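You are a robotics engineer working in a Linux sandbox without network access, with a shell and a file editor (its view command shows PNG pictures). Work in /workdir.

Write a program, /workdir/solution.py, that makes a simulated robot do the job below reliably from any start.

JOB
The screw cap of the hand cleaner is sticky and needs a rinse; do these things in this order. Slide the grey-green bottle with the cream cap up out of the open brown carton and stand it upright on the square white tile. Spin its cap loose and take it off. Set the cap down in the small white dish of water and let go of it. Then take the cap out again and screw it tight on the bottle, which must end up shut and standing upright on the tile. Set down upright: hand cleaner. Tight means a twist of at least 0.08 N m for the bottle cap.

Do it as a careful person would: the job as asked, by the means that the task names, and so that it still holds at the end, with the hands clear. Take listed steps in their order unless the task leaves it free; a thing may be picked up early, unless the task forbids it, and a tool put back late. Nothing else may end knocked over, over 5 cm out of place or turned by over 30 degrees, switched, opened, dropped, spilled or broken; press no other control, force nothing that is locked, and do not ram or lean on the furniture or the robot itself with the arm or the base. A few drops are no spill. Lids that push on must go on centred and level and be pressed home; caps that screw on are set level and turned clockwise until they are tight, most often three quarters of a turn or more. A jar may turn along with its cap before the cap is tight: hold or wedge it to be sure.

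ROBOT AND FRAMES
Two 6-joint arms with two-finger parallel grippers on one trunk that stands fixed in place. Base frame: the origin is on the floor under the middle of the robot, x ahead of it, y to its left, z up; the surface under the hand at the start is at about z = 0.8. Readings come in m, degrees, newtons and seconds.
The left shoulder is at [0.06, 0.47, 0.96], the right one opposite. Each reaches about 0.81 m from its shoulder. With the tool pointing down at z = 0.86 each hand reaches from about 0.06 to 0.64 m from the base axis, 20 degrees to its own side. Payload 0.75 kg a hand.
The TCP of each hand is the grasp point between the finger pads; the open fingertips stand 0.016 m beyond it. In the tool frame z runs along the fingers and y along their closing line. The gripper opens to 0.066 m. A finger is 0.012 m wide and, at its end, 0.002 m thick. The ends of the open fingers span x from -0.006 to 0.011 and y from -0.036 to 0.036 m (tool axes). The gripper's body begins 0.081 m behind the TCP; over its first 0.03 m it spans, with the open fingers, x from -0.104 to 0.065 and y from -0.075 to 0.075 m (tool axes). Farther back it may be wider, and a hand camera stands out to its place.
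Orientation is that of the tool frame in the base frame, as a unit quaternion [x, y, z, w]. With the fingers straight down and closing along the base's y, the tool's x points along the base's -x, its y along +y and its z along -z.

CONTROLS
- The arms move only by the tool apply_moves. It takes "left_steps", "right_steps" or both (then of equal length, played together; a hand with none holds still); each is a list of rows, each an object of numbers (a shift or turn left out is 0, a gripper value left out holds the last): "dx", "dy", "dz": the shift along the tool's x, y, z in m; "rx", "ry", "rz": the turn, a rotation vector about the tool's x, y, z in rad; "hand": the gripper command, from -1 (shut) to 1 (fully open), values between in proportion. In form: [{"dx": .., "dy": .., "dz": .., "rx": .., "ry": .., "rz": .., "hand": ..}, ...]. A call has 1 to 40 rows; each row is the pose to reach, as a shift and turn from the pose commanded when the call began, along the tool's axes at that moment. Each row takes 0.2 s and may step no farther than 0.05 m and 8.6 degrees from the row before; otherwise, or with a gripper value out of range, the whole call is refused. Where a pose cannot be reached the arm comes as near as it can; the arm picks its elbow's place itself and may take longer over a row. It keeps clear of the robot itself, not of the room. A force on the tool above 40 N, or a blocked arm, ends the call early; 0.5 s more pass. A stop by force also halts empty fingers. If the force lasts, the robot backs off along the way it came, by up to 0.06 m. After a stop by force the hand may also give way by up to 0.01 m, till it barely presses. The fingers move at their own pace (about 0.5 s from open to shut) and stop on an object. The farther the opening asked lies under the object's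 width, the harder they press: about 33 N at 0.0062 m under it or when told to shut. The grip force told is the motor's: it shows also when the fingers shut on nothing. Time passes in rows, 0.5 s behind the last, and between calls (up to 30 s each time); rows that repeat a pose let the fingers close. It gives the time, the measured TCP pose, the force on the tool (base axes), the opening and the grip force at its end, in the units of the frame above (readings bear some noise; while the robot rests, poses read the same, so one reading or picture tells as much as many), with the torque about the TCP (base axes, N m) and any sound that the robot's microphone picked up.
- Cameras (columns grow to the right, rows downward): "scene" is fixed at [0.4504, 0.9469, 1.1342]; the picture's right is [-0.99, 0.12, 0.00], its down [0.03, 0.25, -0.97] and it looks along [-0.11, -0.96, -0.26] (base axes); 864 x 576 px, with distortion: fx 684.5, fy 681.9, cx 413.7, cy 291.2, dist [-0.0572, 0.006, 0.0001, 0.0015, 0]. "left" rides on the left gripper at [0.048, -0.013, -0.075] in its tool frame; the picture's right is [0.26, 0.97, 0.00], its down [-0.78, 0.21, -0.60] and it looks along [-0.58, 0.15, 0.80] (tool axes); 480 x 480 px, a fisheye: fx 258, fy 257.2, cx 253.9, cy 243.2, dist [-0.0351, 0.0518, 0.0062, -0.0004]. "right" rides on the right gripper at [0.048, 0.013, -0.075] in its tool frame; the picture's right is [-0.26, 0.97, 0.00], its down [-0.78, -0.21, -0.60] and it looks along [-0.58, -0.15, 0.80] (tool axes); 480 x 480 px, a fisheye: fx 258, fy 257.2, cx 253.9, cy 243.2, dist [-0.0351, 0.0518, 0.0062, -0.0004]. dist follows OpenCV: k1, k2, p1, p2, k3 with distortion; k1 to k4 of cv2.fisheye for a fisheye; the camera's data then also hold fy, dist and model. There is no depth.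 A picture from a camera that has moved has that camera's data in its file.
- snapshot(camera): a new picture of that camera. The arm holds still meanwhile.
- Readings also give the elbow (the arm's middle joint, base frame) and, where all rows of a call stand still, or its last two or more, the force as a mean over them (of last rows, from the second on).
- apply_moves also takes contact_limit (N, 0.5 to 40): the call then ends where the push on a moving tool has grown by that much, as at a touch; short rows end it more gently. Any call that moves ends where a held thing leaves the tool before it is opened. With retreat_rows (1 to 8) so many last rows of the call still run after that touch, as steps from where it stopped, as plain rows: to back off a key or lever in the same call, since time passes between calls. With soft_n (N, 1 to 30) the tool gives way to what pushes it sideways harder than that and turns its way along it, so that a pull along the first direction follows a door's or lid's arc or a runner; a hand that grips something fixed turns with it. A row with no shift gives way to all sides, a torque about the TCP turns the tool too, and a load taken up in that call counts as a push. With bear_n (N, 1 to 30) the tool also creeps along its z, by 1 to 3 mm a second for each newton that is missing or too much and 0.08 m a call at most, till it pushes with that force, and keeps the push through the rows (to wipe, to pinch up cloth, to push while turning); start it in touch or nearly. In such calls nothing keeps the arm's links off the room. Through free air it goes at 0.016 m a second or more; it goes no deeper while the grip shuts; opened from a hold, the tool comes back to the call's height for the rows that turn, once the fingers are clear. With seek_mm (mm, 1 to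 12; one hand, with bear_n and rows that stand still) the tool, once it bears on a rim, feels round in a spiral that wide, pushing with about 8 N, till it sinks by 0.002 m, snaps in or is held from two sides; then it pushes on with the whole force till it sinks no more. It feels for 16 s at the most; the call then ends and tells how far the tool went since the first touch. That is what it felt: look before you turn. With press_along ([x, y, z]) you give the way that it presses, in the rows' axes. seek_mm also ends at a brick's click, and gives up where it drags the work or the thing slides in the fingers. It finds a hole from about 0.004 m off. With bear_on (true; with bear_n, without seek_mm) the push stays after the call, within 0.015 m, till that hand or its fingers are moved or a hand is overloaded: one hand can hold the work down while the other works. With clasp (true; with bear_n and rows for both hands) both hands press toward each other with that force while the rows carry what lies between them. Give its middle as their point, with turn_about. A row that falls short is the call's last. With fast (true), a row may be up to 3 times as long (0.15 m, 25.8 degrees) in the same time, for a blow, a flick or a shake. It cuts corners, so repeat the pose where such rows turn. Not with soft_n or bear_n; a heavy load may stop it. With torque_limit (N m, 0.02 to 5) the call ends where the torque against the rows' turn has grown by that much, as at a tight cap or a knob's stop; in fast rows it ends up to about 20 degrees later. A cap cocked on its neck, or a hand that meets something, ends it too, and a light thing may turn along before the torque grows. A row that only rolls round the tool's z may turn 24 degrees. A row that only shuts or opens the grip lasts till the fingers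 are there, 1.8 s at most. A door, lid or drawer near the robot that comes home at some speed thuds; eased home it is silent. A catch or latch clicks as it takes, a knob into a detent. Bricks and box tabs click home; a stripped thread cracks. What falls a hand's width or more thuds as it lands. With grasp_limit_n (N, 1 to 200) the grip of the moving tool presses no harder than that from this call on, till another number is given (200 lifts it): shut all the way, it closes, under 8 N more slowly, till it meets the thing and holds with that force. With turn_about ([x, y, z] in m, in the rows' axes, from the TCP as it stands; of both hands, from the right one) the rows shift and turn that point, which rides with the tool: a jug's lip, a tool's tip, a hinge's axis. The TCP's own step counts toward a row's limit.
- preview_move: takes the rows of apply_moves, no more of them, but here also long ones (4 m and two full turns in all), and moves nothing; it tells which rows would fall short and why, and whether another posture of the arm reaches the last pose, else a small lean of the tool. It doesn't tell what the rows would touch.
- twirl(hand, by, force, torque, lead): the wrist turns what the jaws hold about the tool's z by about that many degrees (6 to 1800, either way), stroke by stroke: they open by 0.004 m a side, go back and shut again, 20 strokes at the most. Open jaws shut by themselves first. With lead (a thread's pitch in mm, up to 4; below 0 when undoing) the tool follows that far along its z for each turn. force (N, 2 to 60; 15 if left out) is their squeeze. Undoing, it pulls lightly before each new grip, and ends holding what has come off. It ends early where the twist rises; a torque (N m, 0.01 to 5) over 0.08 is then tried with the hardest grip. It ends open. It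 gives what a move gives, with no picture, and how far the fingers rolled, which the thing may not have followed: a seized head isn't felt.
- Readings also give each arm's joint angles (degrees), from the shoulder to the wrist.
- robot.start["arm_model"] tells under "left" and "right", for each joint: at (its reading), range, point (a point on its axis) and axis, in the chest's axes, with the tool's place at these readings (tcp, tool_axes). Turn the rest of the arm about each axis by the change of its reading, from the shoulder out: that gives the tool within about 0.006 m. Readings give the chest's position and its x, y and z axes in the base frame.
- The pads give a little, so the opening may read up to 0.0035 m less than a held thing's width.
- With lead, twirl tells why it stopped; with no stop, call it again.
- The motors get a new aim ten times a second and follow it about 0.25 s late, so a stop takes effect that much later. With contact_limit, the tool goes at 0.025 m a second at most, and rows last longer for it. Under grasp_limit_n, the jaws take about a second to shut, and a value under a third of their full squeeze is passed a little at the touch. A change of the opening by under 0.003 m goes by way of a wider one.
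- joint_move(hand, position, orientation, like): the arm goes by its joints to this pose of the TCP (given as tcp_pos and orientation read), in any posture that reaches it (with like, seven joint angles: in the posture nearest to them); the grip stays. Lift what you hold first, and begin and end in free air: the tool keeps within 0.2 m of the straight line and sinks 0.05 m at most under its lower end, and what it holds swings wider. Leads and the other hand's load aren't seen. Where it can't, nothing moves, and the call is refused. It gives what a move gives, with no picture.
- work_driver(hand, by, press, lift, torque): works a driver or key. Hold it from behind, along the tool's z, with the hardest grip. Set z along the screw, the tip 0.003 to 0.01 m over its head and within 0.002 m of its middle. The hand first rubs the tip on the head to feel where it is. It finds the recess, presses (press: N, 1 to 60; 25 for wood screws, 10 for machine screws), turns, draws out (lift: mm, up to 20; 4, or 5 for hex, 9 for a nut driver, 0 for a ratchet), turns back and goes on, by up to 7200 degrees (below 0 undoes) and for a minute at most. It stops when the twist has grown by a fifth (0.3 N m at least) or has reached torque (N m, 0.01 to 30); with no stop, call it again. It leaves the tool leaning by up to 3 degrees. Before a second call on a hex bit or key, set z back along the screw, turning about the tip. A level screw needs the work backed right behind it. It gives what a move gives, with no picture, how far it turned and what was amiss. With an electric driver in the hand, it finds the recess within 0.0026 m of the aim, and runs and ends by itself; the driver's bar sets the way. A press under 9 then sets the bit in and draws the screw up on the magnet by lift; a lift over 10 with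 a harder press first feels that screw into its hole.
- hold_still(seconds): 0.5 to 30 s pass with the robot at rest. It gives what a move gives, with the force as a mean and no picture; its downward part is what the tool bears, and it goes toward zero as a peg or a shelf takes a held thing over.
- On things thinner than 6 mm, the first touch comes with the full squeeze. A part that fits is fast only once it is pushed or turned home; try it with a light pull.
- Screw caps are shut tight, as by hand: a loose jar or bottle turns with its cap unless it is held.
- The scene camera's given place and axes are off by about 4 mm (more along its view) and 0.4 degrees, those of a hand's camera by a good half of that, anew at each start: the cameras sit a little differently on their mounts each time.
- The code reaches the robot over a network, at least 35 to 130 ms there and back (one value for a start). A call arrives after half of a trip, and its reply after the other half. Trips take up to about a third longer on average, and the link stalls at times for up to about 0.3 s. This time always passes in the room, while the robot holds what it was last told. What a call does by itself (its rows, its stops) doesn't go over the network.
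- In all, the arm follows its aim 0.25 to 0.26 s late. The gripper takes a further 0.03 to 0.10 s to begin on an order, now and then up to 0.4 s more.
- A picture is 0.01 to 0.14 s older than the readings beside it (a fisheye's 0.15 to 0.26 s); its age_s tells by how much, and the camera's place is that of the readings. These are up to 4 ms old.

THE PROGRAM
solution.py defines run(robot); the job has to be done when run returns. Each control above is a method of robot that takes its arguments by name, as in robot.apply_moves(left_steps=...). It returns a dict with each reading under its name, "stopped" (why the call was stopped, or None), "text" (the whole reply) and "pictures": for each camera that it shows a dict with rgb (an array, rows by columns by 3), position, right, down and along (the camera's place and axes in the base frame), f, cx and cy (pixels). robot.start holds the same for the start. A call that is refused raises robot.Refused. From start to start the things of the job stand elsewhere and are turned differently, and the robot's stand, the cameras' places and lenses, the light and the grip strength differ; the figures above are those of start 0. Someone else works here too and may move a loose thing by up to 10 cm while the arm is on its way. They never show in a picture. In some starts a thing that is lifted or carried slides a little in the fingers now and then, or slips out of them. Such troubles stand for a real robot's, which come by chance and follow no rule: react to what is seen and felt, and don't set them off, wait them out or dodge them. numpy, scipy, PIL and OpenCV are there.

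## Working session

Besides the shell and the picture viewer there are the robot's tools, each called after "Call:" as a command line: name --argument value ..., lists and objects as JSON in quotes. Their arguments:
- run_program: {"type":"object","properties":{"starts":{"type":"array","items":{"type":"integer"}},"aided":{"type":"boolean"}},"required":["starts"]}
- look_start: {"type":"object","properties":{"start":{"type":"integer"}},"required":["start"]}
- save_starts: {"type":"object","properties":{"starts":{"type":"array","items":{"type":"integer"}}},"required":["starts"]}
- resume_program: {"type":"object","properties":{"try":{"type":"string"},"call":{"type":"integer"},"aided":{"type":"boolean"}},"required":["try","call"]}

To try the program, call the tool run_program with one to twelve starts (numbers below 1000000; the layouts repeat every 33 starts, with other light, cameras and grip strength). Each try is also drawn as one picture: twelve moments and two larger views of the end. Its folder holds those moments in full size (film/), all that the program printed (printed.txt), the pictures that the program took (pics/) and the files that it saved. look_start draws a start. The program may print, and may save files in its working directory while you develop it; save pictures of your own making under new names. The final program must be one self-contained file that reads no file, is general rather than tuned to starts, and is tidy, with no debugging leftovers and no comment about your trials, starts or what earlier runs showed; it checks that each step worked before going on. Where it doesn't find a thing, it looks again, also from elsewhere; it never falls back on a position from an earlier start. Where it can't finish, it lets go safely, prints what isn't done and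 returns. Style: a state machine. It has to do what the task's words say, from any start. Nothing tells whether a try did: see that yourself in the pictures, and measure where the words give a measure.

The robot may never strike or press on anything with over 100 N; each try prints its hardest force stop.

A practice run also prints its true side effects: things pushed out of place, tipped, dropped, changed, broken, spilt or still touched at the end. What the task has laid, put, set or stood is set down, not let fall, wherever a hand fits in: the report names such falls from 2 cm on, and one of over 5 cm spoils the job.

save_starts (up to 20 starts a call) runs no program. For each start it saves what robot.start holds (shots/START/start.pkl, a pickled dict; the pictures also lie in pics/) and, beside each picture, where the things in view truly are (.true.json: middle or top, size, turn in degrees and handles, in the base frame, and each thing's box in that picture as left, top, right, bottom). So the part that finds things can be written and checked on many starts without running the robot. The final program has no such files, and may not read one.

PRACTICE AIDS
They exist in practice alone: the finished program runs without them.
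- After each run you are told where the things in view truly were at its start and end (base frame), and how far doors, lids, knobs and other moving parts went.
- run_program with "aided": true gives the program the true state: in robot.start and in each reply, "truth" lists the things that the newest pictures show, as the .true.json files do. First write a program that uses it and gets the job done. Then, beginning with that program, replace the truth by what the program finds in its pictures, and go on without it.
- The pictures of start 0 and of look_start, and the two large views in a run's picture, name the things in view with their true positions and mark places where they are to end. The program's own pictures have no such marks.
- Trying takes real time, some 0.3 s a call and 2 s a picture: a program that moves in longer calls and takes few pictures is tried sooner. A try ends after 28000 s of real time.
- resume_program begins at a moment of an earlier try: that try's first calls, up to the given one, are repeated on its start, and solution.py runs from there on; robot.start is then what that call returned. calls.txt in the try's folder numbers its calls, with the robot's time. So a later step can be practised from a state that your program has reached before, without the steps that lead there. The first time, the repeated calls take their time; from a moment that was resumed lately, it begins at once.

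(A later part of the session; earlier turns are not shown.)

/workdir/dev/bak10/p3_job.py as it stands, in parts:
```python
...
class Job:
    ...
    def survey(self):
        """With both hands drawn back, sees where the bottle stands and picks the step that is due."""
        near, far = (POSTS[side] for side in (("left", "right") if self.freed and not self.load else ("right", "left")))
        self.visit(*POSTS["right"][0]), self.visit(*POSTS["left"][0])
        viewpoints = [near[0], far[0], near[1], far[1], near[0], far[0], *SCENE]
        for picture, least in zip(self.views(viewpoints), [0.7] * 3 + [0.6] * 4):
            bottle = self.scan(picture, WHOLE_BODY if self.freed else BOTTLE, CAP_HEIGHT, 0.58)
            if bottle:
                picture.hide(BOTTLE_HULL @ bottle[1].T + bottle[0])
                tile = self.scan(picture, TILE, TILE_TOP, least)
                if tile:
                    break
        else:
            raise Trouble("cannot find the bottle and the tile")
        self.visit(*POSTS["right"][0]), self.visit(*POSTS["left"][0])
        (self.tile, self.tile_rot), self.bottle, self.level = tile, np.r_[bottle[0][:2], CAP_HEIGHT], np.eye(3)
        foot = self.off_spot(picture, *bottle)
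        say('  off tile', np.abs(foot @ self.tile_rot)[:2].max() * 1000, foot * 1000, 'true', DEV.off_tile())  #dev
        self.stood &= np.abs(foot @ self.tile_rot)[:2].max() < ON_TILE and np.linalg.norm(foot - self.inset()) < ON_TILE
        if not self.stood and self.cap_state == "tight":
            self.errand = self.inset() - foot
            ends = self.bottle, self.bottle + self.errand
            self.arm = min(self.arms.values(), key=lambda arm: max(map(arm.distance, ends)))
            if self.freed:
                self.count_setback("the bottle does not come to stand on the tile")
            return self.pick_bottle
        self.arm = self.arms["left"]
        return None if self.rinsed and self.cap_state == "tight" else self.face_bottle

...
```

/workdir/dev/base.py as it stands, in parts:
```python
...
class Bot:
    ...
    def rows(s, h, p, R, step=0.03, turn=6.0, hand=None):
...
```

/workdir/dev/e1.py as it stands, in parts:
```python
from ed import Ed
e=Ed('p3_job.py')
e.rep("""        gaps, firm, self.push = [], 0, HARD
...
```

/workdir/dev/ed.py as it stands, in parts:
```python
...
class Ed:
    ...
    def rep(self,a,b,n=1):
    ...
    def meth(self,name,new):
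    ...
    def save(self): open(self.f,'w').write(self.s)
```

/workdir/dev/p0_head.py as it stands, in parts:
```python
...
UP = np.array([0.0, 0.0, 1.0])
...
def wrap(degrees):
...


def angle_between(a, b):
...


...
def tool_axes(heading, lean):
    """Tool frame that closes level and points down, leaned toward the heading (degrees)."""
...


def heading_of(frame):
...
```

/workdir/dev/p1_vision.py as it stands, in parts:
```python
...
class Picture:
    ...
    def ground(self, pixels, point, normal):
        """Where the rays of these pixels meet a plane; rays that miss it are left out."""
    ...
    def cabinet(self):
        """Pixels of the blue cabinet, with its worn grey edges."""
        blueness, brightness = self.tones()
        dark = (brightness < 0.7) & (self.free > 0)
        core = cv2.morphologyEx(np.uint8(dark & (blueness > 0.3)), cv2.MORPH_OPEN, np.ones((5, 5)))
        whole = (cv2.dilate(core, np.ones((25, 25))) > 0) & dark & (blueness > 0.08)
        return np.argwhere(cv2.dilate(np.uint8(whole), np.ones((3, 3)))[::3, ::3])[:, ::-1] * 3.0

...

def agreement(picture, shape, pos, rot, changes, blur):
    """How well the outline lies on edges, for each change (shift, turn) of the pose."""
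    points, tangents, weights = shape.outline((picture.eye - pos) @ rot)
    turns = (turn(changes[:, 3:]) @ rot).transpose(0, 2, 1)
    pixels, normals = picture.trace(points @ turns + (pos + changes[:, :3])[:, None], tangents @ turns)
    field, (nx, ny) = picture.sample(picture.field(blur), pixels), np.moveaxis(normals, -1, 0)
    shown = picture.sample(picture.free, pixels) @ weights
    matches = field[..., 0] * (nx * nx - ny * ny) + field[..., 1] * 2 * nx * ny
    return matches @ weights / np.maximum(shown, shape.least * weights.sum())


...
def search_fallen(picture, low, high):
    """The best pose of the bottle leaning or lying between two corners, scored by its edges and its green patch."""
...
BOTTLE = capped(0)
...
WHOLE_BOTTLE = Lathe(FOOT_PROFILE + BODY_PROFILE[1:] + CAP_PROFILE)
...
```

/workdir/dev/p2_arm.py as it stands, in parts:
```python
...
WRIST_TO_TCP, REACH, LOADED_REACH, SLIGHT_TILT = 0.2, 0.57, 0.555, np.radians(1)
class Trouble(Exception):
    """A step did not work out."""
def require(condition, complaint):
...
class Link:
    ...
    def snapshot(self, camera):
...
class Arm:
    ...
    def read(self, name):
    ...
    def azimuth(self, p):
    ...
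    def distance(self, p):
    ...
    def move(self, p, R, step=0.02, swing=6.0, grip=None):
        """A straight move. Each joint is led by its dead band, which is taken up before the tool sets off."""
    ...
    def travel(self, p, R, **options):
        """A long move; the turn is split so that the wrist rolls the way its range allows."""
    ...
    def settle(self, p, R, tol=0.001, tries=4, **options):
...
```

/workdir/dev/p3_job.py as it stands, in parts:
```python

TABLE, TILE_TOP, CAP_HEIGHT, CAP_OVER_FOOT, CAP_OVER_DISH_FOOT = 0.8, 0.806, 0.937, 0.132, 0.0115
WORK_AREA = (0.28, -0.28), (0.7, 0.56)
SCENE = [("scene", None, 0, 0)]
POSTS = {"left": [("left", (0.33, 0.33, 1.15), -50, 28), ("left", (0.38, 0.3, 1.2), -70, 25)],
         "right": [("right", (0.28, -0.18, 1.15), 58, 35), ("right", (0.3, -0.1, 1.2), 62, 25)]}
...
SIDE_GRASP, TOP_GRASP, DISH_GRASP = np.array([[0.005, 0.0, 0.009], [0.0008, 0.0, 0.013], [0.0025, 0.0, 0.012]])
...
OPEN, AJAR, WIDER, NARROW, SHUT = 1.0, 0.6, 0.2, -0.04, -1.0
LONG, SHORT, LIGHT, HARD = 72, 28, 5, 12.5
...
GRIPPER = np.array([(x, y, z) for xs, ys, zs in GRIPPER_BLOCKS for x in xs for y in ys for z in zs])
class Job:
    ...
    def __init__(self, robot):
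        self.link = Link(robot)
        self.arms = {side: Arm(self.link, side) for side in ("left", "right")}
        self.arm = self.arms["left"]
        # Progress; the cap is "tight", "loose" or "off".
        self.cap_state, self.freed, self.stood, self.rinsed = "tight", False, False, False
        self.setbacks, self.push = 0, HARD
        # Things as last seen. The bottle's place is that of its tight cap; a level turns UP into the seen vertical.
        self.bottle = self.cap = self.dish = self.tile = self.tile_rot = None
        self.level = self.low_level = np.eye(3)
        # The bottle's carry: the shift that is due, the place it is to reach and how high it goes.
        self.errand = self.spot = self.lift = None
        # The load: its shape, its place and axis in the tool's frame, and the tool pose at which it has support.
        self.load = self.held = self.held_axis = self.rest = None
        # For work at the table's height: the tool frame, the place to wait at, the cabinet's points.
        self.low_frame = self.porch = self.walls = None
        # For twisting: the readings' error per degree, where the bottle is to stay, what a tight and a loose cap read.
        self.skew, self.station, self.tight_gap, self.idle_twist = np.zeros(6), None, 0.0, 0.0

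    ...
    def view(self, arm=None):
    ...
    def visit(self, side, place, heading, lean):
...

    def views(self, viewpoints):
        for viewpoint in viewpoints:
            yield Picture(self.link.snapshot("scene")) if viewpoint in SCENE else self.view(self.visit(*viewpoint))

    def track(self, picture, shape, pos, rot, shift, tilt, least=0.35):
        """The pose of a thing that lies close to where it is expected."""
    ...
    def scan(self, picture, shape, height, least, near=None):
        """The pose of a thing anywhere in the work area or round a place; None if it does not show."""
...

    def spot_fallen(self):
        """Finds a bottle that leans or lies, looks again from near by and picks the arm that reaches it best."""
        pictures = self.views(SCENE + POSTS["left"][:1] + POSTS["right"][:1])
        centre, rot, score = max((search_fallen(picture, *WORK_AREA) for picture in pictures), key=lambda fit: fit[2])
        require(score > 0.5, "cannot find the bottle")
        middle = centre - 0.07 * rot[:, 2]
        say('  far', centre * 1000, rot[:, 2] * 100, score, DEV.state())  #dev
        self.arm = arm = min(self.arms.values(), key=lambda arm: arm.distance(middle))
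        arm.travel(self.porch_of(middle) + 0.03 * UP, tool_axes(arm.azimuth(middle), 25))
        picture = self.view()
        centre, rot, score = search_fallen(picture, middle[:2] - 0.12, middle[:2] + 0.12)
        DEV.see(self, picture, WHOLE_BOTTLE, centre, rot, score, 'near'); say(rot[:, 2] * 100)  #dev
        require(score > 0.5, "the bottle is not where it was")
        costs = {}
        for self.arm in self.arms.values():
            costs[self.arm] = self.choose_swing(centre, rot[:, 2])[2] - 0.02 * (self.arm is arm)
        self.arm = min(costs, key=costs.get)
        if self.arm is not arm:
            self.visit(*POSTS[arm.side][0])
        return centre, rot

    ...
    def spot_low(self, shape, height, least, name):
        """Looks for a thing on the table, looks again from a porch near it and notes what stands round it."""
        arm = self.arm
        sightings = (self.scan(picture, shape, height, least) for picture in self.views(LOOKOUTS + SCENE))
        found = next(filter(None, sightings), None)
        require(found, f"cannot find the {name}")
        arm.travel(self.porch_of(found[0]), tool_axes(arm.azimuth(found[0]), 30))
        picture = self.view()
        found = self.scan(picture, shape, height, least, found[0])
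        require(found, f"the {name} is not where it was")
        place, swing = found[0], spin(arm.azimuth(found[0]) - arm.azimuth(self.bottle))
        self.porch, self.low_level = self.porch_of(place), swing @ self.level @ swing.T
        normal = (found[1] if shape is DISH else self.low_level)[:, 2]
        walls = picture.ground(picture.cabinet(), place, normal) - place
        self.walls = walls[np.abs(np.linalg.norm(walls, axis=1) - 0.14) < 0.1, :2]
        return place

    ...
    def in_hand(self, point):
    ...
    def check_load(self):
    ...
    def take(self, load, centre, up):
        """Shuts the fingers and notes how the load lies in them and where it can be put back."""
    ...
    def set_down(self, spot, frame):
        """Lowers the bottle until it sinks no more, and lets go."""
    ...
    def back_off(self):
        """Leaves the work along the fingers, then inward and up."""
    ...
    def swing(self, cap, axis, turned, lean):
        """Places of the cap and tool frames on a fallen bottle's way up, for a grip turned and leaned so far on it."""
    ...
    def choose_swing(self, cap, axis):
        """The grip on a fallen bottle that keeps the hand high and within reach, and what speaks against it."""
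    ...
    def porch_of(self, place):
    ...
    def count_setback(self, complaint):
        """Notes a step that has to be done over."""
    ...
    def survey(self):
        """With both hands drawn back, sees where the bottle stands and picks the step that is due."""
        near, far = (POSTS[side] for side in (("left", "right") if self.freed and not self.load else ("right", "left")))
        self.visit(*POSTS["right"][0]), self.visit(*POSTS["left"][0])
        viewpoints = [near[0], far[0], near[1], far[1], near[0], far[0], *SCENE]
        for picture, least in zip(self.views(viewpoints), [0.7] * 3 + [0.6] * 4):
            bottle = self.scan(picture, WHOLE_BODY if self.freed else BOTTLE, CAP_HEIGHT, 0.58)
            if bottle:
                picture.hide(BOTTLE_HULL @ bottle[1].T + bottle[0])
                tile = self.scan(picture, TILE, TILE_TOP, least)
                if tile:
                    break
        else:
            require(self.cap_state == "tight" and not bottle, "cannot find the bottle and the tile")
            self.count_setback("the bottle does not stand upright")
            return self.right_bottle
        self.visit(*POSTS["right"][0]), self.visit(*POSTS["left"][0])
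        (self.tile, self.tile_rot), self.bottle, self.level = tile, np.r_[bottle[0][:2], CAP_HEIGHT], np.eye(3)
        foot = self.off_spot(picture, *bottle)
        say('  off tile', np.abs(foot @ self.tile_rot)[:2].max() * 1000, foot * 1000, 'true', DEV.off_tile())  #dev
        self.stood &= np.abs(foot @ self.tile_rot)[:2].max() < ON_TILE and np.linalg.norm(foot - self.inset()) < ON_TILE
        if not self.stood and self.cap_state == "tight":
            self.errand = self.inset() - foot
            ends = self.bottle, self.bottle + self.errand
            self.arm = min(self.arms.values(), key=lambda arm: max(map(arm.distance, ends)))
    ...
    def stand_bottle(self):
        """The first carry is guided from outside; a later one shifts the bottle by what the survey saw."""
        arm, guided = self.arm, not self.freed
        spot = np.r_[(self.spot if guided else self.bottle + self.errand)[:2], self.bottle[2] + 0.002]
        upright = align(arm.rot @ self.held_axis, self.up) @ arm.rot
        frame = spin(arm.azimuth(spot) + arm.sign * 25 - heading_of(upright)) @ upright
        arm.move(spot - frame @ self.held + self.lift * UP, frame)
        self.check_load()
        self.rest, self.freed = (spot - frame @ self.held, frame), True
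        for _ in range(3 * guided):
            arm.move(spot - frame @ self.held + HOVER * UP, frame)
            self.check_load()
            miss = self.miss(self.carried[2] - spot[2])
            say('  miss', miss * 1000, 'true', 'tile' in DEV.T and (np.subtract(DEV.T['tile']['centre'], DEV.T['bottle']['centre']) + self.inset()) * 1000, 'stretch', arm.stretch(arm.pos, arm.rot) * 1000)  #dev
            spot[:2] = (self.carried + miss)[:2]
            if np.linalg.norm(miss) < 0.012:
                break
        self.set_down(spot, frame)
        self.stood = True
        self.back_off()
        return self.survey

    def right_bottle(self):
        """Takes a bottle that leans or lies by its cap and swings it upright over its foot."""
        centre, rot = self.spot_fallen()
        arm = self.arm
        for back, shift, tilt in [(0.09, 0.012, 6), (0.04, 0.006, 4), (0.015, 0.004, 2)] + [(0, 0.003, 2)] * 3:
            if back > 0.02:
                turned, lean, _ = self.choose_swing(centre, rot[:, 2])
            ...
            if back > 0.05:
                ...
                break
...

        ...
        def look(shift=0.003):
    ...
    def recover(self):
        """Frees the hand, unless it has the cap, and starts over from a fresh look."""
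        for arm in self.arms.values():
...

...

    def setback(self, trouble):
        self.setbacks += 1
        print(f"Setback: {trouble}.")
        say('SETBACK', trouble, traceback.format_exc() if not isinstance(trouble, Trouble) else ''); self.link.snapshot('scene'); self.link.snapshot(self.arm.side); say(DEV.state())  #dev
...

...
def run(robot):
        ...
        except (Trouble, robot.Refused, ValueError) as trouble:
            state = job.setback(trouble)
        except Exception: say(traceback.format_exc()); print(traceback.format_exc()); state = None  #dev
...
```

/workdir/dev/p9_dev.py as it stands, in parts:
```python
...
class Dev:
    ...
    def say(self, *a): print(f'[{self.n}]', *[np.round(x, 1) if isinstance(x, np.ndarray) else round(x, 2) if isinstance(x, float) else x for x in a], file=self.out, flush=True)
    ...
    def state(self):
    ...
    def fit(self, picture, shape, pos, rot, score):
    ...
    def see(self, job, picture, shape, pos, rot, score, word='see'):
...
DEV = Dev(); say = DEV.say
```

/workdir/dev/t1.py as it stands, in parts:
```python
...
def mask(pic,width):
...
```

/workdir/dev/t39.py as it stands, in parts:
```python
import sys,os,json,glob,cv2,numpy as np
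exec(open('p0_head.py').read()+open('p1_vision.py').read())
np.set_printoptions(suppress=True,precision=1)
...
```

```bash
cd /workdir/dev; python - <<'E'
from ed import Ed
e=Ed('p3_job.py')
e.meth('spot_fallen','''    def spot_fallen(self):
        """Each hand in reach looks at a fallen bottle from near by; the one that sees and reaches it best takes it."""
        pictures = self.views(SCENE + POSTS["left"] + POSTS["right"])
        found = next((fit for fit in (search_fallen(p, *WORK_AREA) for p in pictures) if fit[2] > 0.62), None)
        require(found, "cannot find the bottle")
        middle, offers = found[0] - 0.067 * found[1][:, 2], []
        say('  far', found[0] * 1000, found[1][:, 2] * 100, found[2], DEV.state())  #dev
        for self.arm in self.arms.values():
            if self.arm.distance(middle) < 0.72:
                self.arm.travel(self.porch_of(middle) + 0.03 * UP, tool_axes(self.arm.azimuth(middle), 25))
                picture = self.view()
                centre, rot, score = search_fallen(picture, middle[:2] - 0.1, middle[:2] + 0.1)
                DEV.see(self, picture, WHOLE_BOTTLE, centre, rot, score, 'near')  #dev
                if score > 0.6:
                    offers.append((score - self.choose_swing(centre, rot[:, 2])[2], self.arm, centre, rot))
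                self.visit(*POSTS[self.arm.side][0])
        require(offers, "the bottle lies out of reach")
        _, self.arm, centre, rot = max(offers, key=lambda offer: offer[0])
        return centre, rot
''')
e.rep('''        centre, rot = self.spot_fallen()
        arm = self.arm
''','''        (centre, rot), arm = self.spot_fallen(), self.arm
        if angle_between(rot[:, 2], UP) < 10:
            return self.survey
''')
e.rep('''            require(self.cap_state == "tight" and not bottle, "cannot find the bottle and the tile")
            self.count_setback("the bottle does not stand upright")
            return self.right_bottle
''','''            raise Trouble("cannot find the bottle and the tile")
''')
e.rep('''        self.back_off()
        return self.survey

    def give_up(self):''','''        self.back_off()
        missed = self.failed in (self.survey, self.pick_bottle, self.face_bottle)
        return self.right_bottle if missed and self.cap_state == "tight" else self.survey

    def give_up(self):''')
e.rep('''    def setback(self, trouble):
        self.setbacks += 1
''','''    def setback(self, state, trouble):
        self.failed, self.setbacks = state, self.setbacks + 1
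''')
e.rep('''job.setback(trouble)''','''job.setback(state, trouble)''')
e.rep('''        self.setbacks, self.push = 0, HARD
''','''        self.setbacks, self.failed, self.push = 0, None, HARD
''')
e.rep('''        pictures = self.views(SCENE + POSTS["left"] + POSTS["right"])
''','''        self.withdraw()
        pictures = self.views(SCENE + POSTS["left"] + POSTS["right"])
''')
e.rep('''                self.visit(*POSTS[self.arm.side][0])
''','''                self.withdraw()
''')
e.rep('''        middle, offers = found[0] - 0.067 * found[1][:, 2], []
''','''        middle, offers = found[0] - 0.067 * found[1][:, 2], []
        self.withdraw()
''')
s=e.s if hasattr(e,'s') else None
e.save()
s=open('p3_job.py').read()
s=s.replace('''        self.visit(*POSTS["right"][0]), self.visit(*POSTS["left"][0])
''','''        self.withdraw()
''')
s=s.replace('''    def views(self, viewpoints):''','''    def withdraw(self):
        for side in ("right", "left"):
            self.visit(*POSTS[side][0])

    def views(self, viewpoints):''')
s=s.replace('''        """Frees the hand, unless it has the cap, and starts over from a fresh look."""''','''        """Frees the hand, unless it has the cap, and starts over; a bottle that was missed may have fallen."""''')
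open('p3_job.py','w').write(s)
E
cat ed.py; ./mk_drop.sh high stand
```

```text
import re
class Ed:
    def __init__(self,f): self.f=f; self.s=open(f).read()
    def rep(self,a,b,n=1):
        assert self.s.count(a)==n,(a,self.s.count(a))
        self.s=self.s.replace(a,b)
    def meth(self,name,new):
        m=re.search(r'    def '+name+r'\(self.*?(?=\n    def |\n    # [A-Z]|\n    @property|\n    @static|\n\ndef |\n\nclass |\Z)',self.s,re.S)
        self.s=self.s[:m.start()]+(new.strip('\n')+'\n' if new.strip() else '')+self.s[m.end()+(not new.strip()):]
    def save(self): open(self.f,'w').write(self.s)
```

Call:
run_program --starts '[2,4,8,9,11,15]' --aided true

```text
start 2: the program ran to its end; ended at 488 s after 245 calls; force stops 0; side effects: cleaner bottle tipped; picture: runs/048_start2/film.png
truly, at the start (base frame, m): hand cleaner bottle middle [0.495, -0.112, 0.869], turned 66.0 degrees; baking tile top [0.397, 0.109, 0.805], turned -142.0 degrees; bottle cap middle [0.495, -0.112, 0.936], turned 66.0 degrees; mixing dish top [0.458, 0.288, 0.804], turned -109.0 degrees; baking tile middle [0.397, 0.109, 0.803], turned -142.0 degrees; mixing dish middle [0.458, 0.288, 0.813], turned -109.0 degrees; open carton middle [0.5, -0.12, 0.842], turned 90.0 degrees
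truly, at the end (base frame, m): hand cleaner bottle middle [0.512, 0.051, 0.831], turned -76.0 degrees; baking tile top [0.397, 0.109, 0.805], turned -142.0 degrees; bottle cap middle [0.577, 0.067, 0.831], turned -76.0 degrees; mixing dish top [0.458, 0.288, 0.804], turned -109.0 degrees; open carton middle [0.464, -0.154, 0.842], turned 89.0 degrees; clay mould pack middle [0.724, -0.242, 0.824], turned -43.0 degrees; baking tile middle [0.397, 0.109, 0.803], turned -142.0 degrees; top left small parts cabinet drawer middle [0.65, 0.38, 1.048], slid to 0.0 (shut 0.0, open 0.125); mixing dish middle [0.458, 0.288, 0.813], turned -109.0 degrees; top second small parts cabinet drawer middle [0.65, 0.477, 1.048], slid to 0.0 (shut 0.0, open 0.125); second left small parts cabinet drawer middle [0.65, 0.38, 0.975], slid to 0.0 (shut 0.0, open 0.125); silver mica jar lid middle [0.827, -0.029, 0.819], turned -17.0 degrees; clear plastic box middle [0.811, 0.006, 0.818], turned 64.0 degrees; marbled clay charm middle [0.649, 0.38, 0.96], turned 180.0 degrees; copper mica jar middle [0.818, 0.026, 0.819], turned 25.0 degrees; copper mica jar lid middle [0.823, 0.015, 0.819], turned 25.0 degrees
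truly, parts that move: top left small parts cabinet drawer slides from 0 (shut) to 125 (open) mm: 0 at the start, 0 to 0 on the way, 0 at the end; top second small parts cabinet drawer slides from 0 (shut) to 125 (open) mm: 0 at the start, 0 to 0 on the way, 0 at the end; second left small parts cabinet drawer slides from 0 (shut) to 125 (open) mm: 0 at the start, 0 to 0 on the way, 0 at the end; second second small parts cabinet drawer slides from 0 (shut) to 125 (open) mm: 0 at the start, 0 to 0 on the way, 0 at the end; third left small parts cabinet drawer slides from 0 (shut) to 125 (open) mm: 0 at the start, 0 to 0 on the way, 0 at the end; top third small parts cabinet drawer slides from 0 (shut) to 125 (open) mm: 0 at the start, 0 to 0 on the way, 0 at the end; third second small parts cabinet drawer slides from 0 (shut) to 125 (open) mm: 0 at the start, 0 to 0 on the way, 0 at the end; bottom left small parts cabinet drawer slides from 0 (shut) to 125 (open) mm: 0 at the start, 0 to 0 on the way, 0 at the end
Setback: the bottle is not where it was.
Setback: the fingers missed the cap.
Setback: the bottle is not where it was.
Setback: the fingers missed the cap.
Setback: the bottle is not where it was.
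Setback: lost sight of what the hand works on.
Setback: cannot find the bottle and the tile.
Setback: the fingers missed the cap.
Setback: cannot find the bottle and the tile.
Setback: the fingers missed the cap.
Not done: standing the bottle on the tile, rinsing the cap.

start 4: the program ran to its end; ended at 90 s after 49 calls; force stops 0; side effects: none; picture: runs/048_start4/film.png
truly, at the start (base frame, m): hand cleaner bottle middle [0.495, -0.112, 0.869], turned 66.0 degrees; baking tile top [0.487, 0.075, 0.805], turned 12.0 degrees; bottle cap middle [0.495, -0.112, 0.936], turned 66.0 degrees; mixing dish top [0.46, 0.246, 0.804], turned 79.0 degrees; open carton middle [0.5, -0.12, 0.842], turned 90.0 degrees; baking tile middle [0.487, 0.075, 0.803], turned 12.0 degrees; mixing dish middle [0.46, 0.246, 0.813], turned 79.0 degrees; top left small parts cabinet drawer middle [0.65, 0.38, 1.048], slid to 0.0 (shut 0.0, open 0.125); second left small parts cabinet drawer middle [0.65, 0.38, 0.975], slid to 0.0 (shut 0.0, open 0.125); marbled clay charm middle [0.649, 0.38, 0.96], turned 180.0 degrees; clay mould pack middle [0.724, -0.242, 0.824], turned -43.0 degrees; third left small parts cabinet drawer middle [0.65, 0.38, 0.902], slid to 0.0 (shut 0.0, open 0.125); melamine board middle [0.692, -0.363, 0.802], turned 89.0 degrees
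truly, at the end (base frame, m): hand cleaner bottle middle [0.454, 0.098, 0.871], turned 66.0 degrees; baking tile top [0.487, 0.075, 0.805], turned 12.0 degrees; bottle cap middle [0.454, 0.098, 0.938], turned 66.0 degrees; mixing dish top [0.46, 0.246, 0.804], turned 79.0 degrees; top left small parts cabinet drawer middle [0.65, 0.38, 1.048], slid to 0.0 (shut 0.0, open 0.125); second left small parts cabinet drawer middle [0.65, 0.38, 0.975], slid to 0.0 (shut 0.0, open 0.125); mixing dish middle [0.46, 0.246, 0.813], turned 79.0 degrees; marbled clay charm middle [0.649, 0.38, 0.96], turned 180.0 degrees; open carton middle [0.502, -0.131, 0.842], turned 90.0 degrees; third left small parts cabinet drawer middle [0.65, 0.38, 0.902], slid to 0.0 (shut 0.0, open 0.125)
truly, parts that move: top left small parts cabinet drawer slides from 0 (shut) to 125 (open) mm: 0 at the start, 0 to 0 on the way, 0 at the end; second left small parts cabinet drawer slides from 0 (shut) to 125 (open) mm: 0 at the start, 0 to 0 on the way, 0 at the end; third left small parts cabinet drawer slides from 0 (shut) to 125 (open) mm: 0 at the start, 0 to 0 on the way, 0 at the end
Not done: rinsing the cap.

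start 8: the program ran to its end; ended at 215 s after 114 calls; force stops 0; side effects: none; picture: runs/048_start8/film.png
truly, at the start (base frame, m): hand cleaner bottle middle [0.495, -0.062, 0.869], turned 66.0 degrees; baking tile top [0.516, 0.119, 0.805], turned -112.0 degrees; bottle cap middle [0.495, -0.062, 0.936], turned 66.0 degrees; mixing dish top [0.531, 0.298, 0.804], turned 104.0 degrees; open carton middle [0.5, -0.07, 0.842], turned 90.0 degrees; baking tile middle [0.516, 0.119, 0.803], turned -112.0 degrees; mixing dish middle [0.531, 0.298, 0.813], turned 104.0 degrees
truly, at the end (base frame, m): hand cleaner bottle middle [0.503, 0.149, 0.871], turned -39.0 degrees; baking tile top [0.517, 0.119, 0.805], turned -112.0 degrees; bottle cap middle [0.503, 0.149, 0.938], turned -39.0 degrees; mixing dish top [0.531, 0.298, 0.804], turned 104.0 degrees; top left small parts cabinet drawer middle [0.65, 0.43, 1.048], slid to 0.0 (shut 0.0, open 0.125); second left small parts cabinet drawer middle [0.65, 0.43, 0.975], slid to 0.0 (shut 0.0, open 0.125); open carton middle [0.497, -0.091, 0.842], turned 94.0 degrees; mixing dish middle [0.531, 0.298, 0.813], turned 104.0 degrees; third left small parts cabinet drawer middle [0.65, 0.43, 0.902], slid to 0.0 (shut 0.0, open 0.125)
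truly, parts that move: top left small parts cabinet drawer slides from 0 (shut) to 125 (open) mm: 0 at the start, 0 to 0 on the way, 0 at the end; second left small parts cabinet drawer slides from 0 (shut) to 125 (open) mm: 0 at the start, 0 to 0 on the way, 0 at the end; third left small parts cabinet drawer slides from 0 (shut) to 125 (open) mm: 0 at the start, 0 to 0 on the way, 0 at the end; bottom left small parts cabinet drawer slides from 0 (shut) to 125 (open) mm: 0 at the start, 0 to 0 on the way, 0 at the end; bottom second small parts cabinet drawer slides from 0 (shut) to 125 (open) mm: 0 at the start, 0 to 0 on the way, 0 at the end
Setback: cannot find the bottle and the tile.
Not done: rinsing the cap.

start 9: the program ran to its end; ended at 126 s after 72 calls; force stops 0; side effects: none; picture: runs/048_start9/film.png
truly, at the start (base frame, m): hand cleaner bottle middle [0.495, -0.062, 0.869], turned 66.0 degrees; baking tile top [0.41, 0.145, 0.805], turned 89.0 degrees; bottle cap middle [0.495, -0.062, 0.936], turned 66.0 degrees; mixing dish top [0.405, 0.319, 0.804], turned -160.0 degrees; baking tile middle [0.41, 0.145, 0.803], turned 89.0 degrees; mixing dish middle [0.405, 0.319, 0.813], turned -160.0 degrees; open carton middle [0.5, -0.07, 0.842], turned 90.0 degrees
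truly, at the end (base frame, m): hand cleaner bottle middle [0.415, 0.142, 0.871], turned 83.0 degrees; baking tile top [0.41, 0.145, 0.805], turned 89.0 degrees; bottle cap middle [0.415, 0.142, 0.938], turned 83.0 degrees; mixing dish top [0.405, 0.319, 0.804], turned -160.0 degrees; mixing dish middle [0.405, 0.319, 0.813], turned -160.0 degrees; baking tile middle [0.41, 0.145, 0.803], turned 89.0 degrees; open carton middle [0.496, -0.068, 0.842], turned 90.0 degrees
Setback: the arm was stopped (stopped in row 10 (left hand): the held thing left the tool; the commanded pose is now the measured one).
Not done: rinsing the cap.

start 11: the program ran to its end; ended at 590 s after 231 calls; force stops 1, the hardest at 40 N; side effects: cleaner bottle tipped; floor carton was pushed out of place; picture: runs/048_start11/film.png
truly, at the start (base frame, m): hand cleaner bottle middle [0.495, -0.012, 0.869], turned 66.0 degrees; baking tile top [0.527, 0.173, 0.805], turned -97.0 degrees; bottle cap middle [0.495, -0.012, 0.936], turned 66.0 degrees; mixing dish top [0.417, 0.392, 0.804], turned 74.0 degrees; open carton middle [0.5, -0.02, 0.842], turned 90.0 degrees; mixing dish middle [0.417, 0.392, 0.813], turned 74.0 degrees; baking tile middle [0.527, 0.173, 0.803], turned -97.0 degrees; clay mould pack middle [0.724, -0.142, 0.824], turned -43.0 degrees
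truly, at the end (base frame, m): hand cleaner bottle middle [0.562, 0.023, 0.831], turned 59.0 degrees; baking tile top [0.527, 0.173, 0.805], turned -97.0 degrees; bottle cap middle [0.619, -0.012, 0.831], turned 59.0 degrees; mixing dish top [0.417, 0.392, 0.804], turned 74.0 degrees; mixing dish middle [0.417, 0.392, 0.813], turned 74.0 degrees; open carton middle [0.519, -0.151, 0.842], turned 82.0 degrees; baking tile middle [0.527, 0.173, 0.803], turned -97.0 degrees
truly, parts that move: second left small parts cabinet drawer slides from 0 (shut) to 125 (open) mm: 0 at the start, 0 to 0 on the way, 0 at the end
Setback: cannot find the bottle and the tile.
Setback: lost sight of what the hand works on.
Setback: cannot find the bottle and the tile.
Setback: lost sight of what the hand works on.
Setback: cannot find the bottle and the tile.
Setback: lost sight of what the hand works on.
Setback: cannot find the bottle and the tile.
Setback: lost sight of what the hand works on.
Setback: cannot find the bottle and the tile.
Setback: lost sight of what the hand works on.
Setback: cannot find the bottle and the tile.
Setback: the arm was stopped (stopped in row 3 (right hand): the force on the tool passed its limit at 40 N (the readings are from after the stop); the commanded pose is now the measured one).
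Setback: cannot find the bottle and the tile.
Not done: standing the bottle on the tile, rinsing the cap.

start 15: the program ran to its end; ended at 304 s after 150 calls; force stops 0; side effects: floor carton was pushed out of place; picture: runs/048_start15/film.png
truly, at the start (base frame, m): hand cleaner bottle middle [0.495, -0.062, 0.869], turned 66.0 degrees; baking tile top [0.484, 0.129, 0.805], turned 86.0 degrees; bottle cap middle [0.495, -0.062, 0.936], turned 66.0 degrees; mixing dish top [0.404, 0.281, 0.804], turned 8.0 degrees; open carton middle [0.5, -0.07, 0.842], turned 90.0 degrees; mixing dish middle [0.404, 0.281, 0.813], turned 8.0 degrees; baking tile middle [0.484, 0.129, 0.803], turned 86.0 degrees
truly, at the end (base frame, m): hand cleaner bottle middle [0.478, 0.143, 0.871], turned 122.0 degrees; baking tile top [0.484, 0.129, 0.805], turned 86.0 degrees; bottle cap middle [0.478, 0.143, 0.938], turned 122.0 degrees; mixing dish top [0.404, 0.281, 0.804], turned 8.0 degrees; mixing dish middle [0.404, 0.281, 0.813], turned 8.0 degrees; open carton middle [0.475, -0.117, 0.842], turned 81.0 degrees; third left small parts cabinet drawer middle [0.65, 0.43, 0.902], slid to 0.0 (shut 0.0, open 0.125); baking tile middle [0.484, 0.129, 0.803], turned 86.0 degrees
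truly, parts that move: third left small parts cabinet drawer slides from 0 (shut) to 125 (open) mm: 0 at the start, 0 to 0 on the way, 0 at the end; second left small parts cabinet drawer slides from 0 (shut) to 125 (open) mm: 0 at the start, 0 to 0 on the way, 0 at the end
Setback: cannot find the bottle and the tile.
Setback: lost sight of what the hand works on.
Setback: cannot find the bottle and the tile.
Not done: rinsing the cap.
```

```bash
cd /workdir/runs; for s in 2 11 15; do echo "--- $s"; sed -n '/== right_bottle/,$p' 048_start$s/out.txt | grep -v "scan WHOLE_BODY\|scan TILE\|  down\|== recover\|peek" | cut -c1-175 | sed 's/ B\[[^]]*\] y[-0-9]* t[0-9]*//; s/np.float64//' | head -22; done; echo; grep -n "DROP\|SETBACK\|==\|lift\|!!" 048_start9/out.txt | cut -c1-150 | head -16
```

```text
--- 2
[37] == right_bottle right 74.3
[39]   far [435.5 -32.  811.8] [-96.3 -17.4 -20.8] 0.73 C[617 -12 831] y88 t90
[41]   near WHOLE_BOTTLE 0.8 [597 -23 820] tilt [ 2.1 92.4] hand [-59.4  65.8 251.8] C[617 -12 831] y88 t90
[41]   swing left (320, 90, (0.5071579361011281))
[44]   near WHOLE_BOTTLE 0.81 [620 -19 825] tilt [11.1 84. ] hand [-80.9 -85.9 246.9] C[617 -12 831] y88 t90
[44]   swing right (40, 90, (0.34940185978781774))
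[45]   swing right (40, 90, (0.34940185978781774))
[49]   see WHOLE_BOTTLE 0.56 [621 -13 830] tilt [11.6 88.2] hand [-2.5 27.3 85.3] C[617 -12 831] y88 t90
[49]   swing right (40, 90, (0.36835705243451655))
[51]   !! right hand out of reach, approached as far as the arm can: row 1 (row 1: joint 2 at its end (1 is at the shoulder); short by 0.005 m and 0.0 degrees)
[52]   see WHOLE_BOTTLE 0.54 [621 -12 828] tilt [11.6 88.6] hand [ 1.8  5.4 48.3] C[617 -12 831] y88 t90
[53]   !! right hand out of reach, approached as far as the arm can: row 1 (row 1: joint 2 at its end (1 is at the shoulder); short by 0.006 m and 0.0 degrees)
[54]   !! right hand out of reach, approached as far as the arm can: row 3 (row 3: joint 2 at its end (1 is at the shoulder); short by 0.012 m and 0.0 degrees)
[55]   see WHOLE_BOTTLE 0.5 [619 -12 830] tilt [11.7 89.4] hand [-1.6 27.  30.5] C[615  -9 831] y89 t90
[56]   !! right hand out of reach, approached as far as the arm can: row 1 (row 1: joint 2 at its end (1 is at the shoulder); short by 0.01 m and 0.0 degrees)
[57]   !! right hand out of reach, approached as far as the arm can: row 1 (row 1: joint 2 at its end (1 is at the shoulder); short by 0.01 m and 0.0 degrees)
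[58]   see WHOLE_BOTTLE 0.5 [620 -12 830] tilt [11.7 89. ] hand [-1.4 26.6 30.1] C[615  -9 831] y89 t90
[59]   !! right hand out of reach, approached as far as the arm can: row 1 (row 1: joint 2 at its end (1 is at the shoulder); short by 0.009 m and 0.0 degrees)
[60]   !! right hand out of reach, approached as far as the arm can: row 3 (row 3: joint 2 at its end (1 is at the shoulder); short by 0.013 m and 0.0 degrees)
[61]   see WHOLE_BOTTLE 0.52 [620 -12 831] tilt [11.5 87.9] hand [-0.3 26.8 29.5] C[615  -9 831] y89 t90
[62]   !! right hand out of reach, approached as far as the arm can: row 1 (row 1: joint 2 at its end (1 is at the shoulder); short by 0.009 m and 1.0 degrees)
[63]   !! right hand out of reach, approached as far as the arm can: row 2 (row 2: joint 2 at its end (1 is at the shoulder); short by 0.015 m and 1.0 degrees)
--- 11
[36] == right_bottle left 77.3
[37]   far [617.4  -4.8 829.4] [ 82.8 -56.   -1.4] 0.78 C[621  -8 831] y57 t90
[39]   near WHOLE_BOTTLE 0.71 [615   5 817] tilt [51.1 73.6] hand [-47.2  10.4 249.9] C[621  -8 831] y57 t90
[39]   swing left (320, 90, (0.7367904144660633))
[42]   near WHOLE_BOTTLE 0.67 [612   4 828] tilt [54.4 75.1] hand [-16.7 -58.  219.1] C[621  -8 831] y57 t90
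[42]   swing right (10, 90, (0.22767173872366092))
[43]   swing right (10, 90, (0.22767173872366092))
[47]   !!MOVED carton [0.507, -0.065, 0.842] [0.515, -0.065, 0.849]
[47]   see WHOLE_BOTTLE 0.33 [632 -16 828] tilt [47.9 66.5] hand [ -7.6 -28.4 108.5] C[623  -4 831] y59 t90
[47] SETBACK lost sight of what the hand works on 
[49] C[624  -4 831] y59 t90
[53] == survey right 128.5
[55]   !!MOVED carton [0.514, -0.065, 0.849] [0.512, -0.1, 0.842]
[65] SETBACK cannot find the bottle and the tile 
[67] C[619 -12 831] y59 t90
[68] == right_bottle right 164.0
[69]   far [615.1  -9.2 829.7] [ 84.5 -53.5  -1.1] 0.79 C[619 -12 831] y59 t90
[71]   near WHOLE_BOTTLE 0.78 [613   2 818] tilt [48.7 74.2] hand [-49.4  13.5 248.8] C[619 -12 831] y59 t90
[71]   swing left (310, 90, (0.7236319249283886))
[74]   near WHOLE_BOTTLE 0.81 [609  -1 830] tilt [51.1 80.2] hand [-14.6 -58.  219.7] C[619 -12 831] y59 t90
[74]   swing right (20, 90, (0.22486578123030732))
[75]   swing right (20, 90, (0.22486578123030732))
--- 15
[39] == right_bottle left 78.8
[40]   far [618.8 -18.4 831.2] [ 93.3 -36.    0.2] 0.8 C[618 -16 831] y68 t90
[42]   near WHOLE_BOTTLE 0.81 [618  -7 823] tilt [31.8 85.8] hand [-48.6  29.4 242.7] C[618 -16 831] y68 t90
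[42]   swing left (300, 90, (0.6948238940553599))
[45]   near WHOLE_BOTTLE 0.75 [617  -6 824] tilt [32.4 87.9] hand [-32.6 -51.2 231.9] C[618 -16 831] y68 t90
[45]   swing right (30, 90, (0.3384105066552963))
[46]   swing right (30, 90, (0.3384105066552963))
[50]   see WHOLE_BOTTLE 0.37 [605 -21 844] tilt [24.4 68.8] hand [ 18.4 -10.7  79.4] C[619 -16 831] y68 t90
[50] SETBACK lost sight of what the hand works on 
[52] C[619 -16 831] y68 t90
[53]   !! right hand out of reach, approached as far as the arm can: row 1 (row 1: the arm can't take that pose from this posture; short by 0.0 m and 6.0 degrees)
[56] == survey right 130.2
[58]   !!MOVED carton [0.503, -0.091, 0.841] [0.475, -0.117, 0.842]
[68] SETBACK cannot find the bottle and the tile 
[70] C[618 -18 831] y68 t90
[71] == right_bottle right 163.1
[72]   far [617.2 -20.7 830.5] [ 93.1 -36.4  -0. ] 0.78 C[618 -18 831] y68 t90
[74]   near WHOLE_BOTTLE 0.85 [617  -8 824] tilt [31.5 85.2] hand [-47.   33.2 241.8] C[618 -18 831] y68 t90
[74]   swing left (300, 90, (0.6831144349673982))
[77]   near WHOLE_BOTTLE 0.82 [616  -8 826] tilt [33.6 85.4] hand [-32.7 -52.7 232.6] C[618 -18 831] y68 t90
[77]   swing right (30, 90, (0.3022487272854493))
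[78]   swing right (30, 90, (0.3022487272854493))

1:[0] == prepare left 0.0
4:[0] == survey left 0.0
8:[3] == pick_bottle left 7.3
13:[18] == lift_bottle left 34.4
14:[19]   lift 23.4 [-1.4  2.2 19.7] 524.92
15:[20]   !! stopped in row 10 (left hand): the held thing left the tool; the commanded pose is now the measured one
16:[20] SETBACK the arm was stopped (stopped in row 10 (left hand): the held thing left the tool; the commanded pose is now the measured one) 
17:[21]   !!MOVED carton [0.5, -0.07, 0.842] [0.496, -0.068, 0.842]
19:[22] == recover left 38.9
20:[23] == survey left 40.5
24:[25] == pick_bottle left 44.9
29:[38] == lift_bottle left 69.3
30:[39]   lift 23.2 [-0.1  3.1 25.5] 525.56
31:[40]   lift 23.2 [  1.5   5.9 102.5] 546.75
33:[41] == stand_bottle left 73.6
34:[41] DROP 0.79
```

```bash
cd /workdir/dev; python - <<'E'
from ed import Ed
e=Ed('p3_job.py')
e.meth('spot_fallen','')
e.meth('choose_swing','''    def choose_swing(self, cap, axis, carton):
        """The best grip on a fallen bottle that is in reach and clear of table and carton, with its cost; or None."""
        arm, grips = self.arm, []
        for grip in [(turned, lean) for turned in range(0, 360, 10) for lean in range(30, 91, 5)]:
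            poses = self.swing(cap, axis, *grip)
            stretch = max(arm.stretch(place - frame @ SIDE_GRASP, frame) for place, frame in poses)
            roll = abs(wrap(heading_of(poses[0][1]) - arm.azimuth(cap)))
            body = cap + (GRIPPER - SIDE_GRASP) @ poses[0][1].T
            lowest, room = body[:, 2].min(), np.linalg.norm(body[body[:, 2] < 0.895, None, :2] - carton[:, :2], axis=2)
            if stretch < REACH + 0.012 and roll < 162 and lowest > 0.83 and room.min(initial=1) > 0.012:
                cost = 4 * max(stretch - LOADED_REACH, 0) + max(0.9 - lowest, 0) + 1e-4 * roll + 3e-4 * abs(grip[1] - 50)
                grips.append((cost, grip))
        say('  swing', arm.side, len(grips), min(grips, default=None))  #dev
        return min(grips, default=None)
''')
e.meth('right_bottle','''    def find_fallen(self):
        """Each hand in reach looks at the bottle from near by; the one that sees and grips it best is to right it."""
        self.withdraw()
        sightings = (search_fallen(picture, *WORK_AREA) for picture in self.views(SCENE + POSTS["left"] + POSTS["right"]))
        found = next((fit for fit in sightings if fit[2] > 0.62), None)
        require(found, "cannot find the bottle")
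        middle, offers = found[0] - 0.067 * found[1][:, 2], []
        say('  far', found[0] * 1000, found[1][:, 2] * 100, found[2], DEV.state())  #dev
        for self.arm in [arm for arm in self.arms.values() if arm.distance(middle) < 0.72]:
            self.withdraw()
            self.arm.travel(self.porch_of(middle) + 0.03 * UP, tool_axes(self.arm.azimuth(middle), 25))
            picture = self.view()
            if self.scan(picture, BOTTLE, CAP_HEIGHT, 0.68, middle):
                return self.survey
            centre, rot, score = search_fallen(picture, middle[:2] - 0.1, middle[:2] + 0.1)
            DEV.see(self, picture, WHOLE_BOTTLE, centre, rot, score, 'near')  #dev
            carton = picture.ground(pixels_of(picture.carton() & picture.free), CARTON_RIM * UP, UP)
            choice = score > 0.6 and self.choose_swing(centre, rot[:, 2], carton)
            if choice:
                offers.append((score - choice[0], self.arm, (centre, rot, choice[1])))
        self.withdraw()
        require(offers, "the bottle lies where no hand can take it")
        _, self.arm, self.fallen = max(offers, key=lambda offer: offer[0])
        return self.right_bottle

    def right_bottle(self):
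        """Takes a bottle that leans or lies by its cap and swings it upright over its foot."""
        arm, (centre, rot, grip) = self.arm, self.fallen
        frame = self.swing(centre, rot[:, 2], *grip)[0][1]
        arm.travel(np.r_[(centre - 0.1 * frame[:, 2])[:2], 1.0], frame, grip=AJAR)
        for back, shift, tilt in [(0.09, 0.012, 6), (0.04, 0.006, 4), (0.015, 0.004, 2)] + [(0, 0.003, 2)] * 3:
            frame = self.swing(centre, rot[:, 2], *grip)[0][1]
            arm.settle(centre - frame @ (SIDE_GRASP + [0, 0, back]), frame, tries=2, step=0.012)
            centre, rot = self.track(self.view(), WHOLE_BOTTLE, centre, rot, shift, tilt, 0.4)
            if not back and np.linalg.norm((self.in_hand(centre) - SIDE_GRASP) * [1, 0.5, 0.7]) < 0.002:
                break
        self.take(BOTTLE, centre, rot[:, 2])
        self.stood = self.freed = False
        for place, frame in self.swing(centre, rot[:, 2], *grip)[1:]:
            arm.move(place - frame @ self.held, frame)
            self.link.snapshot('scene'); say(DEV.state(), (self.carried - place) * 1000, arm.read('joint angles'), arm.read('width') * 1000)  #dev
            self.check_load()
        self.set_down(place - 0.008 * UP, frame)
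        self.back_off()
        return self.survey
''')
e.rep('return self.right_bottle if missed','return self.find_fallen if missed')
e.rep('''TABLE, TILE_TOP, CAP_HEIGHT, CAP_OVER_FOOT, CAP_OVER_DISH_FOOT = 0.8, 0.806, 0.937, 0.132, 0.0115
''','''TABLE, TILE_TOP, CARTON_RIM, CAP_HEIGHT, CAP_OVER_FOOT, CAP_OVER_DISH_FOOT = 0.8, 0.806, 0.885, 0.937, 0.132, 0.0115
''')
e.rep('''        self.errand = self.spot = self.lift = None
''','''        self.errand = self.spot = self.lift = None
        # A fallen bottle's place and frame, and the grip to take it with.
        self.fallen = None
''')
e.rep('picture.ground(picture.cabinet(), place, normal)','picture.ground(pixels_of(picture.cabinet()), place, normal)')
e.rep('body[body[:, 2] < 0.895, None, :2]','body[body[:, 2] < CARTON_RIM + 0.01, None, :2]')
e.save()
e=Ed('p1_vision.py')
e.rep('"""Pixels of the blue cabinet','"""Mask of the blue cabinet')
e.rep('return np.argwhere(cv2.dilate(np.uint8(whole), np.ones((3, 3)))[::3, ::3])[:, ::-1] * 3.0','return cv2.dilate(np.uint8(whole), np.ones((3, 3)))')
e.rep('''def agreement(''','''def pixels_of(mask):
    """Every third pixel of a mask, as columns and rows."""
    return np.argwhere(mask[::3, ::3])[:, ::-1] * 3.0


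def agreement(''')
e.save()
E
./mk_drop.sh high stand; awk 'length>120 && !/#dev$/ {print FILENAME": "FNR": "length}' p0_head.py p1_vision.py p2_arm.py p3_job.py
```

```text
p1_vision.py: 268: 121
p3_job.py: 229: 131
p3_job.py: 231: 121
p3_job.py: 441: 122
```

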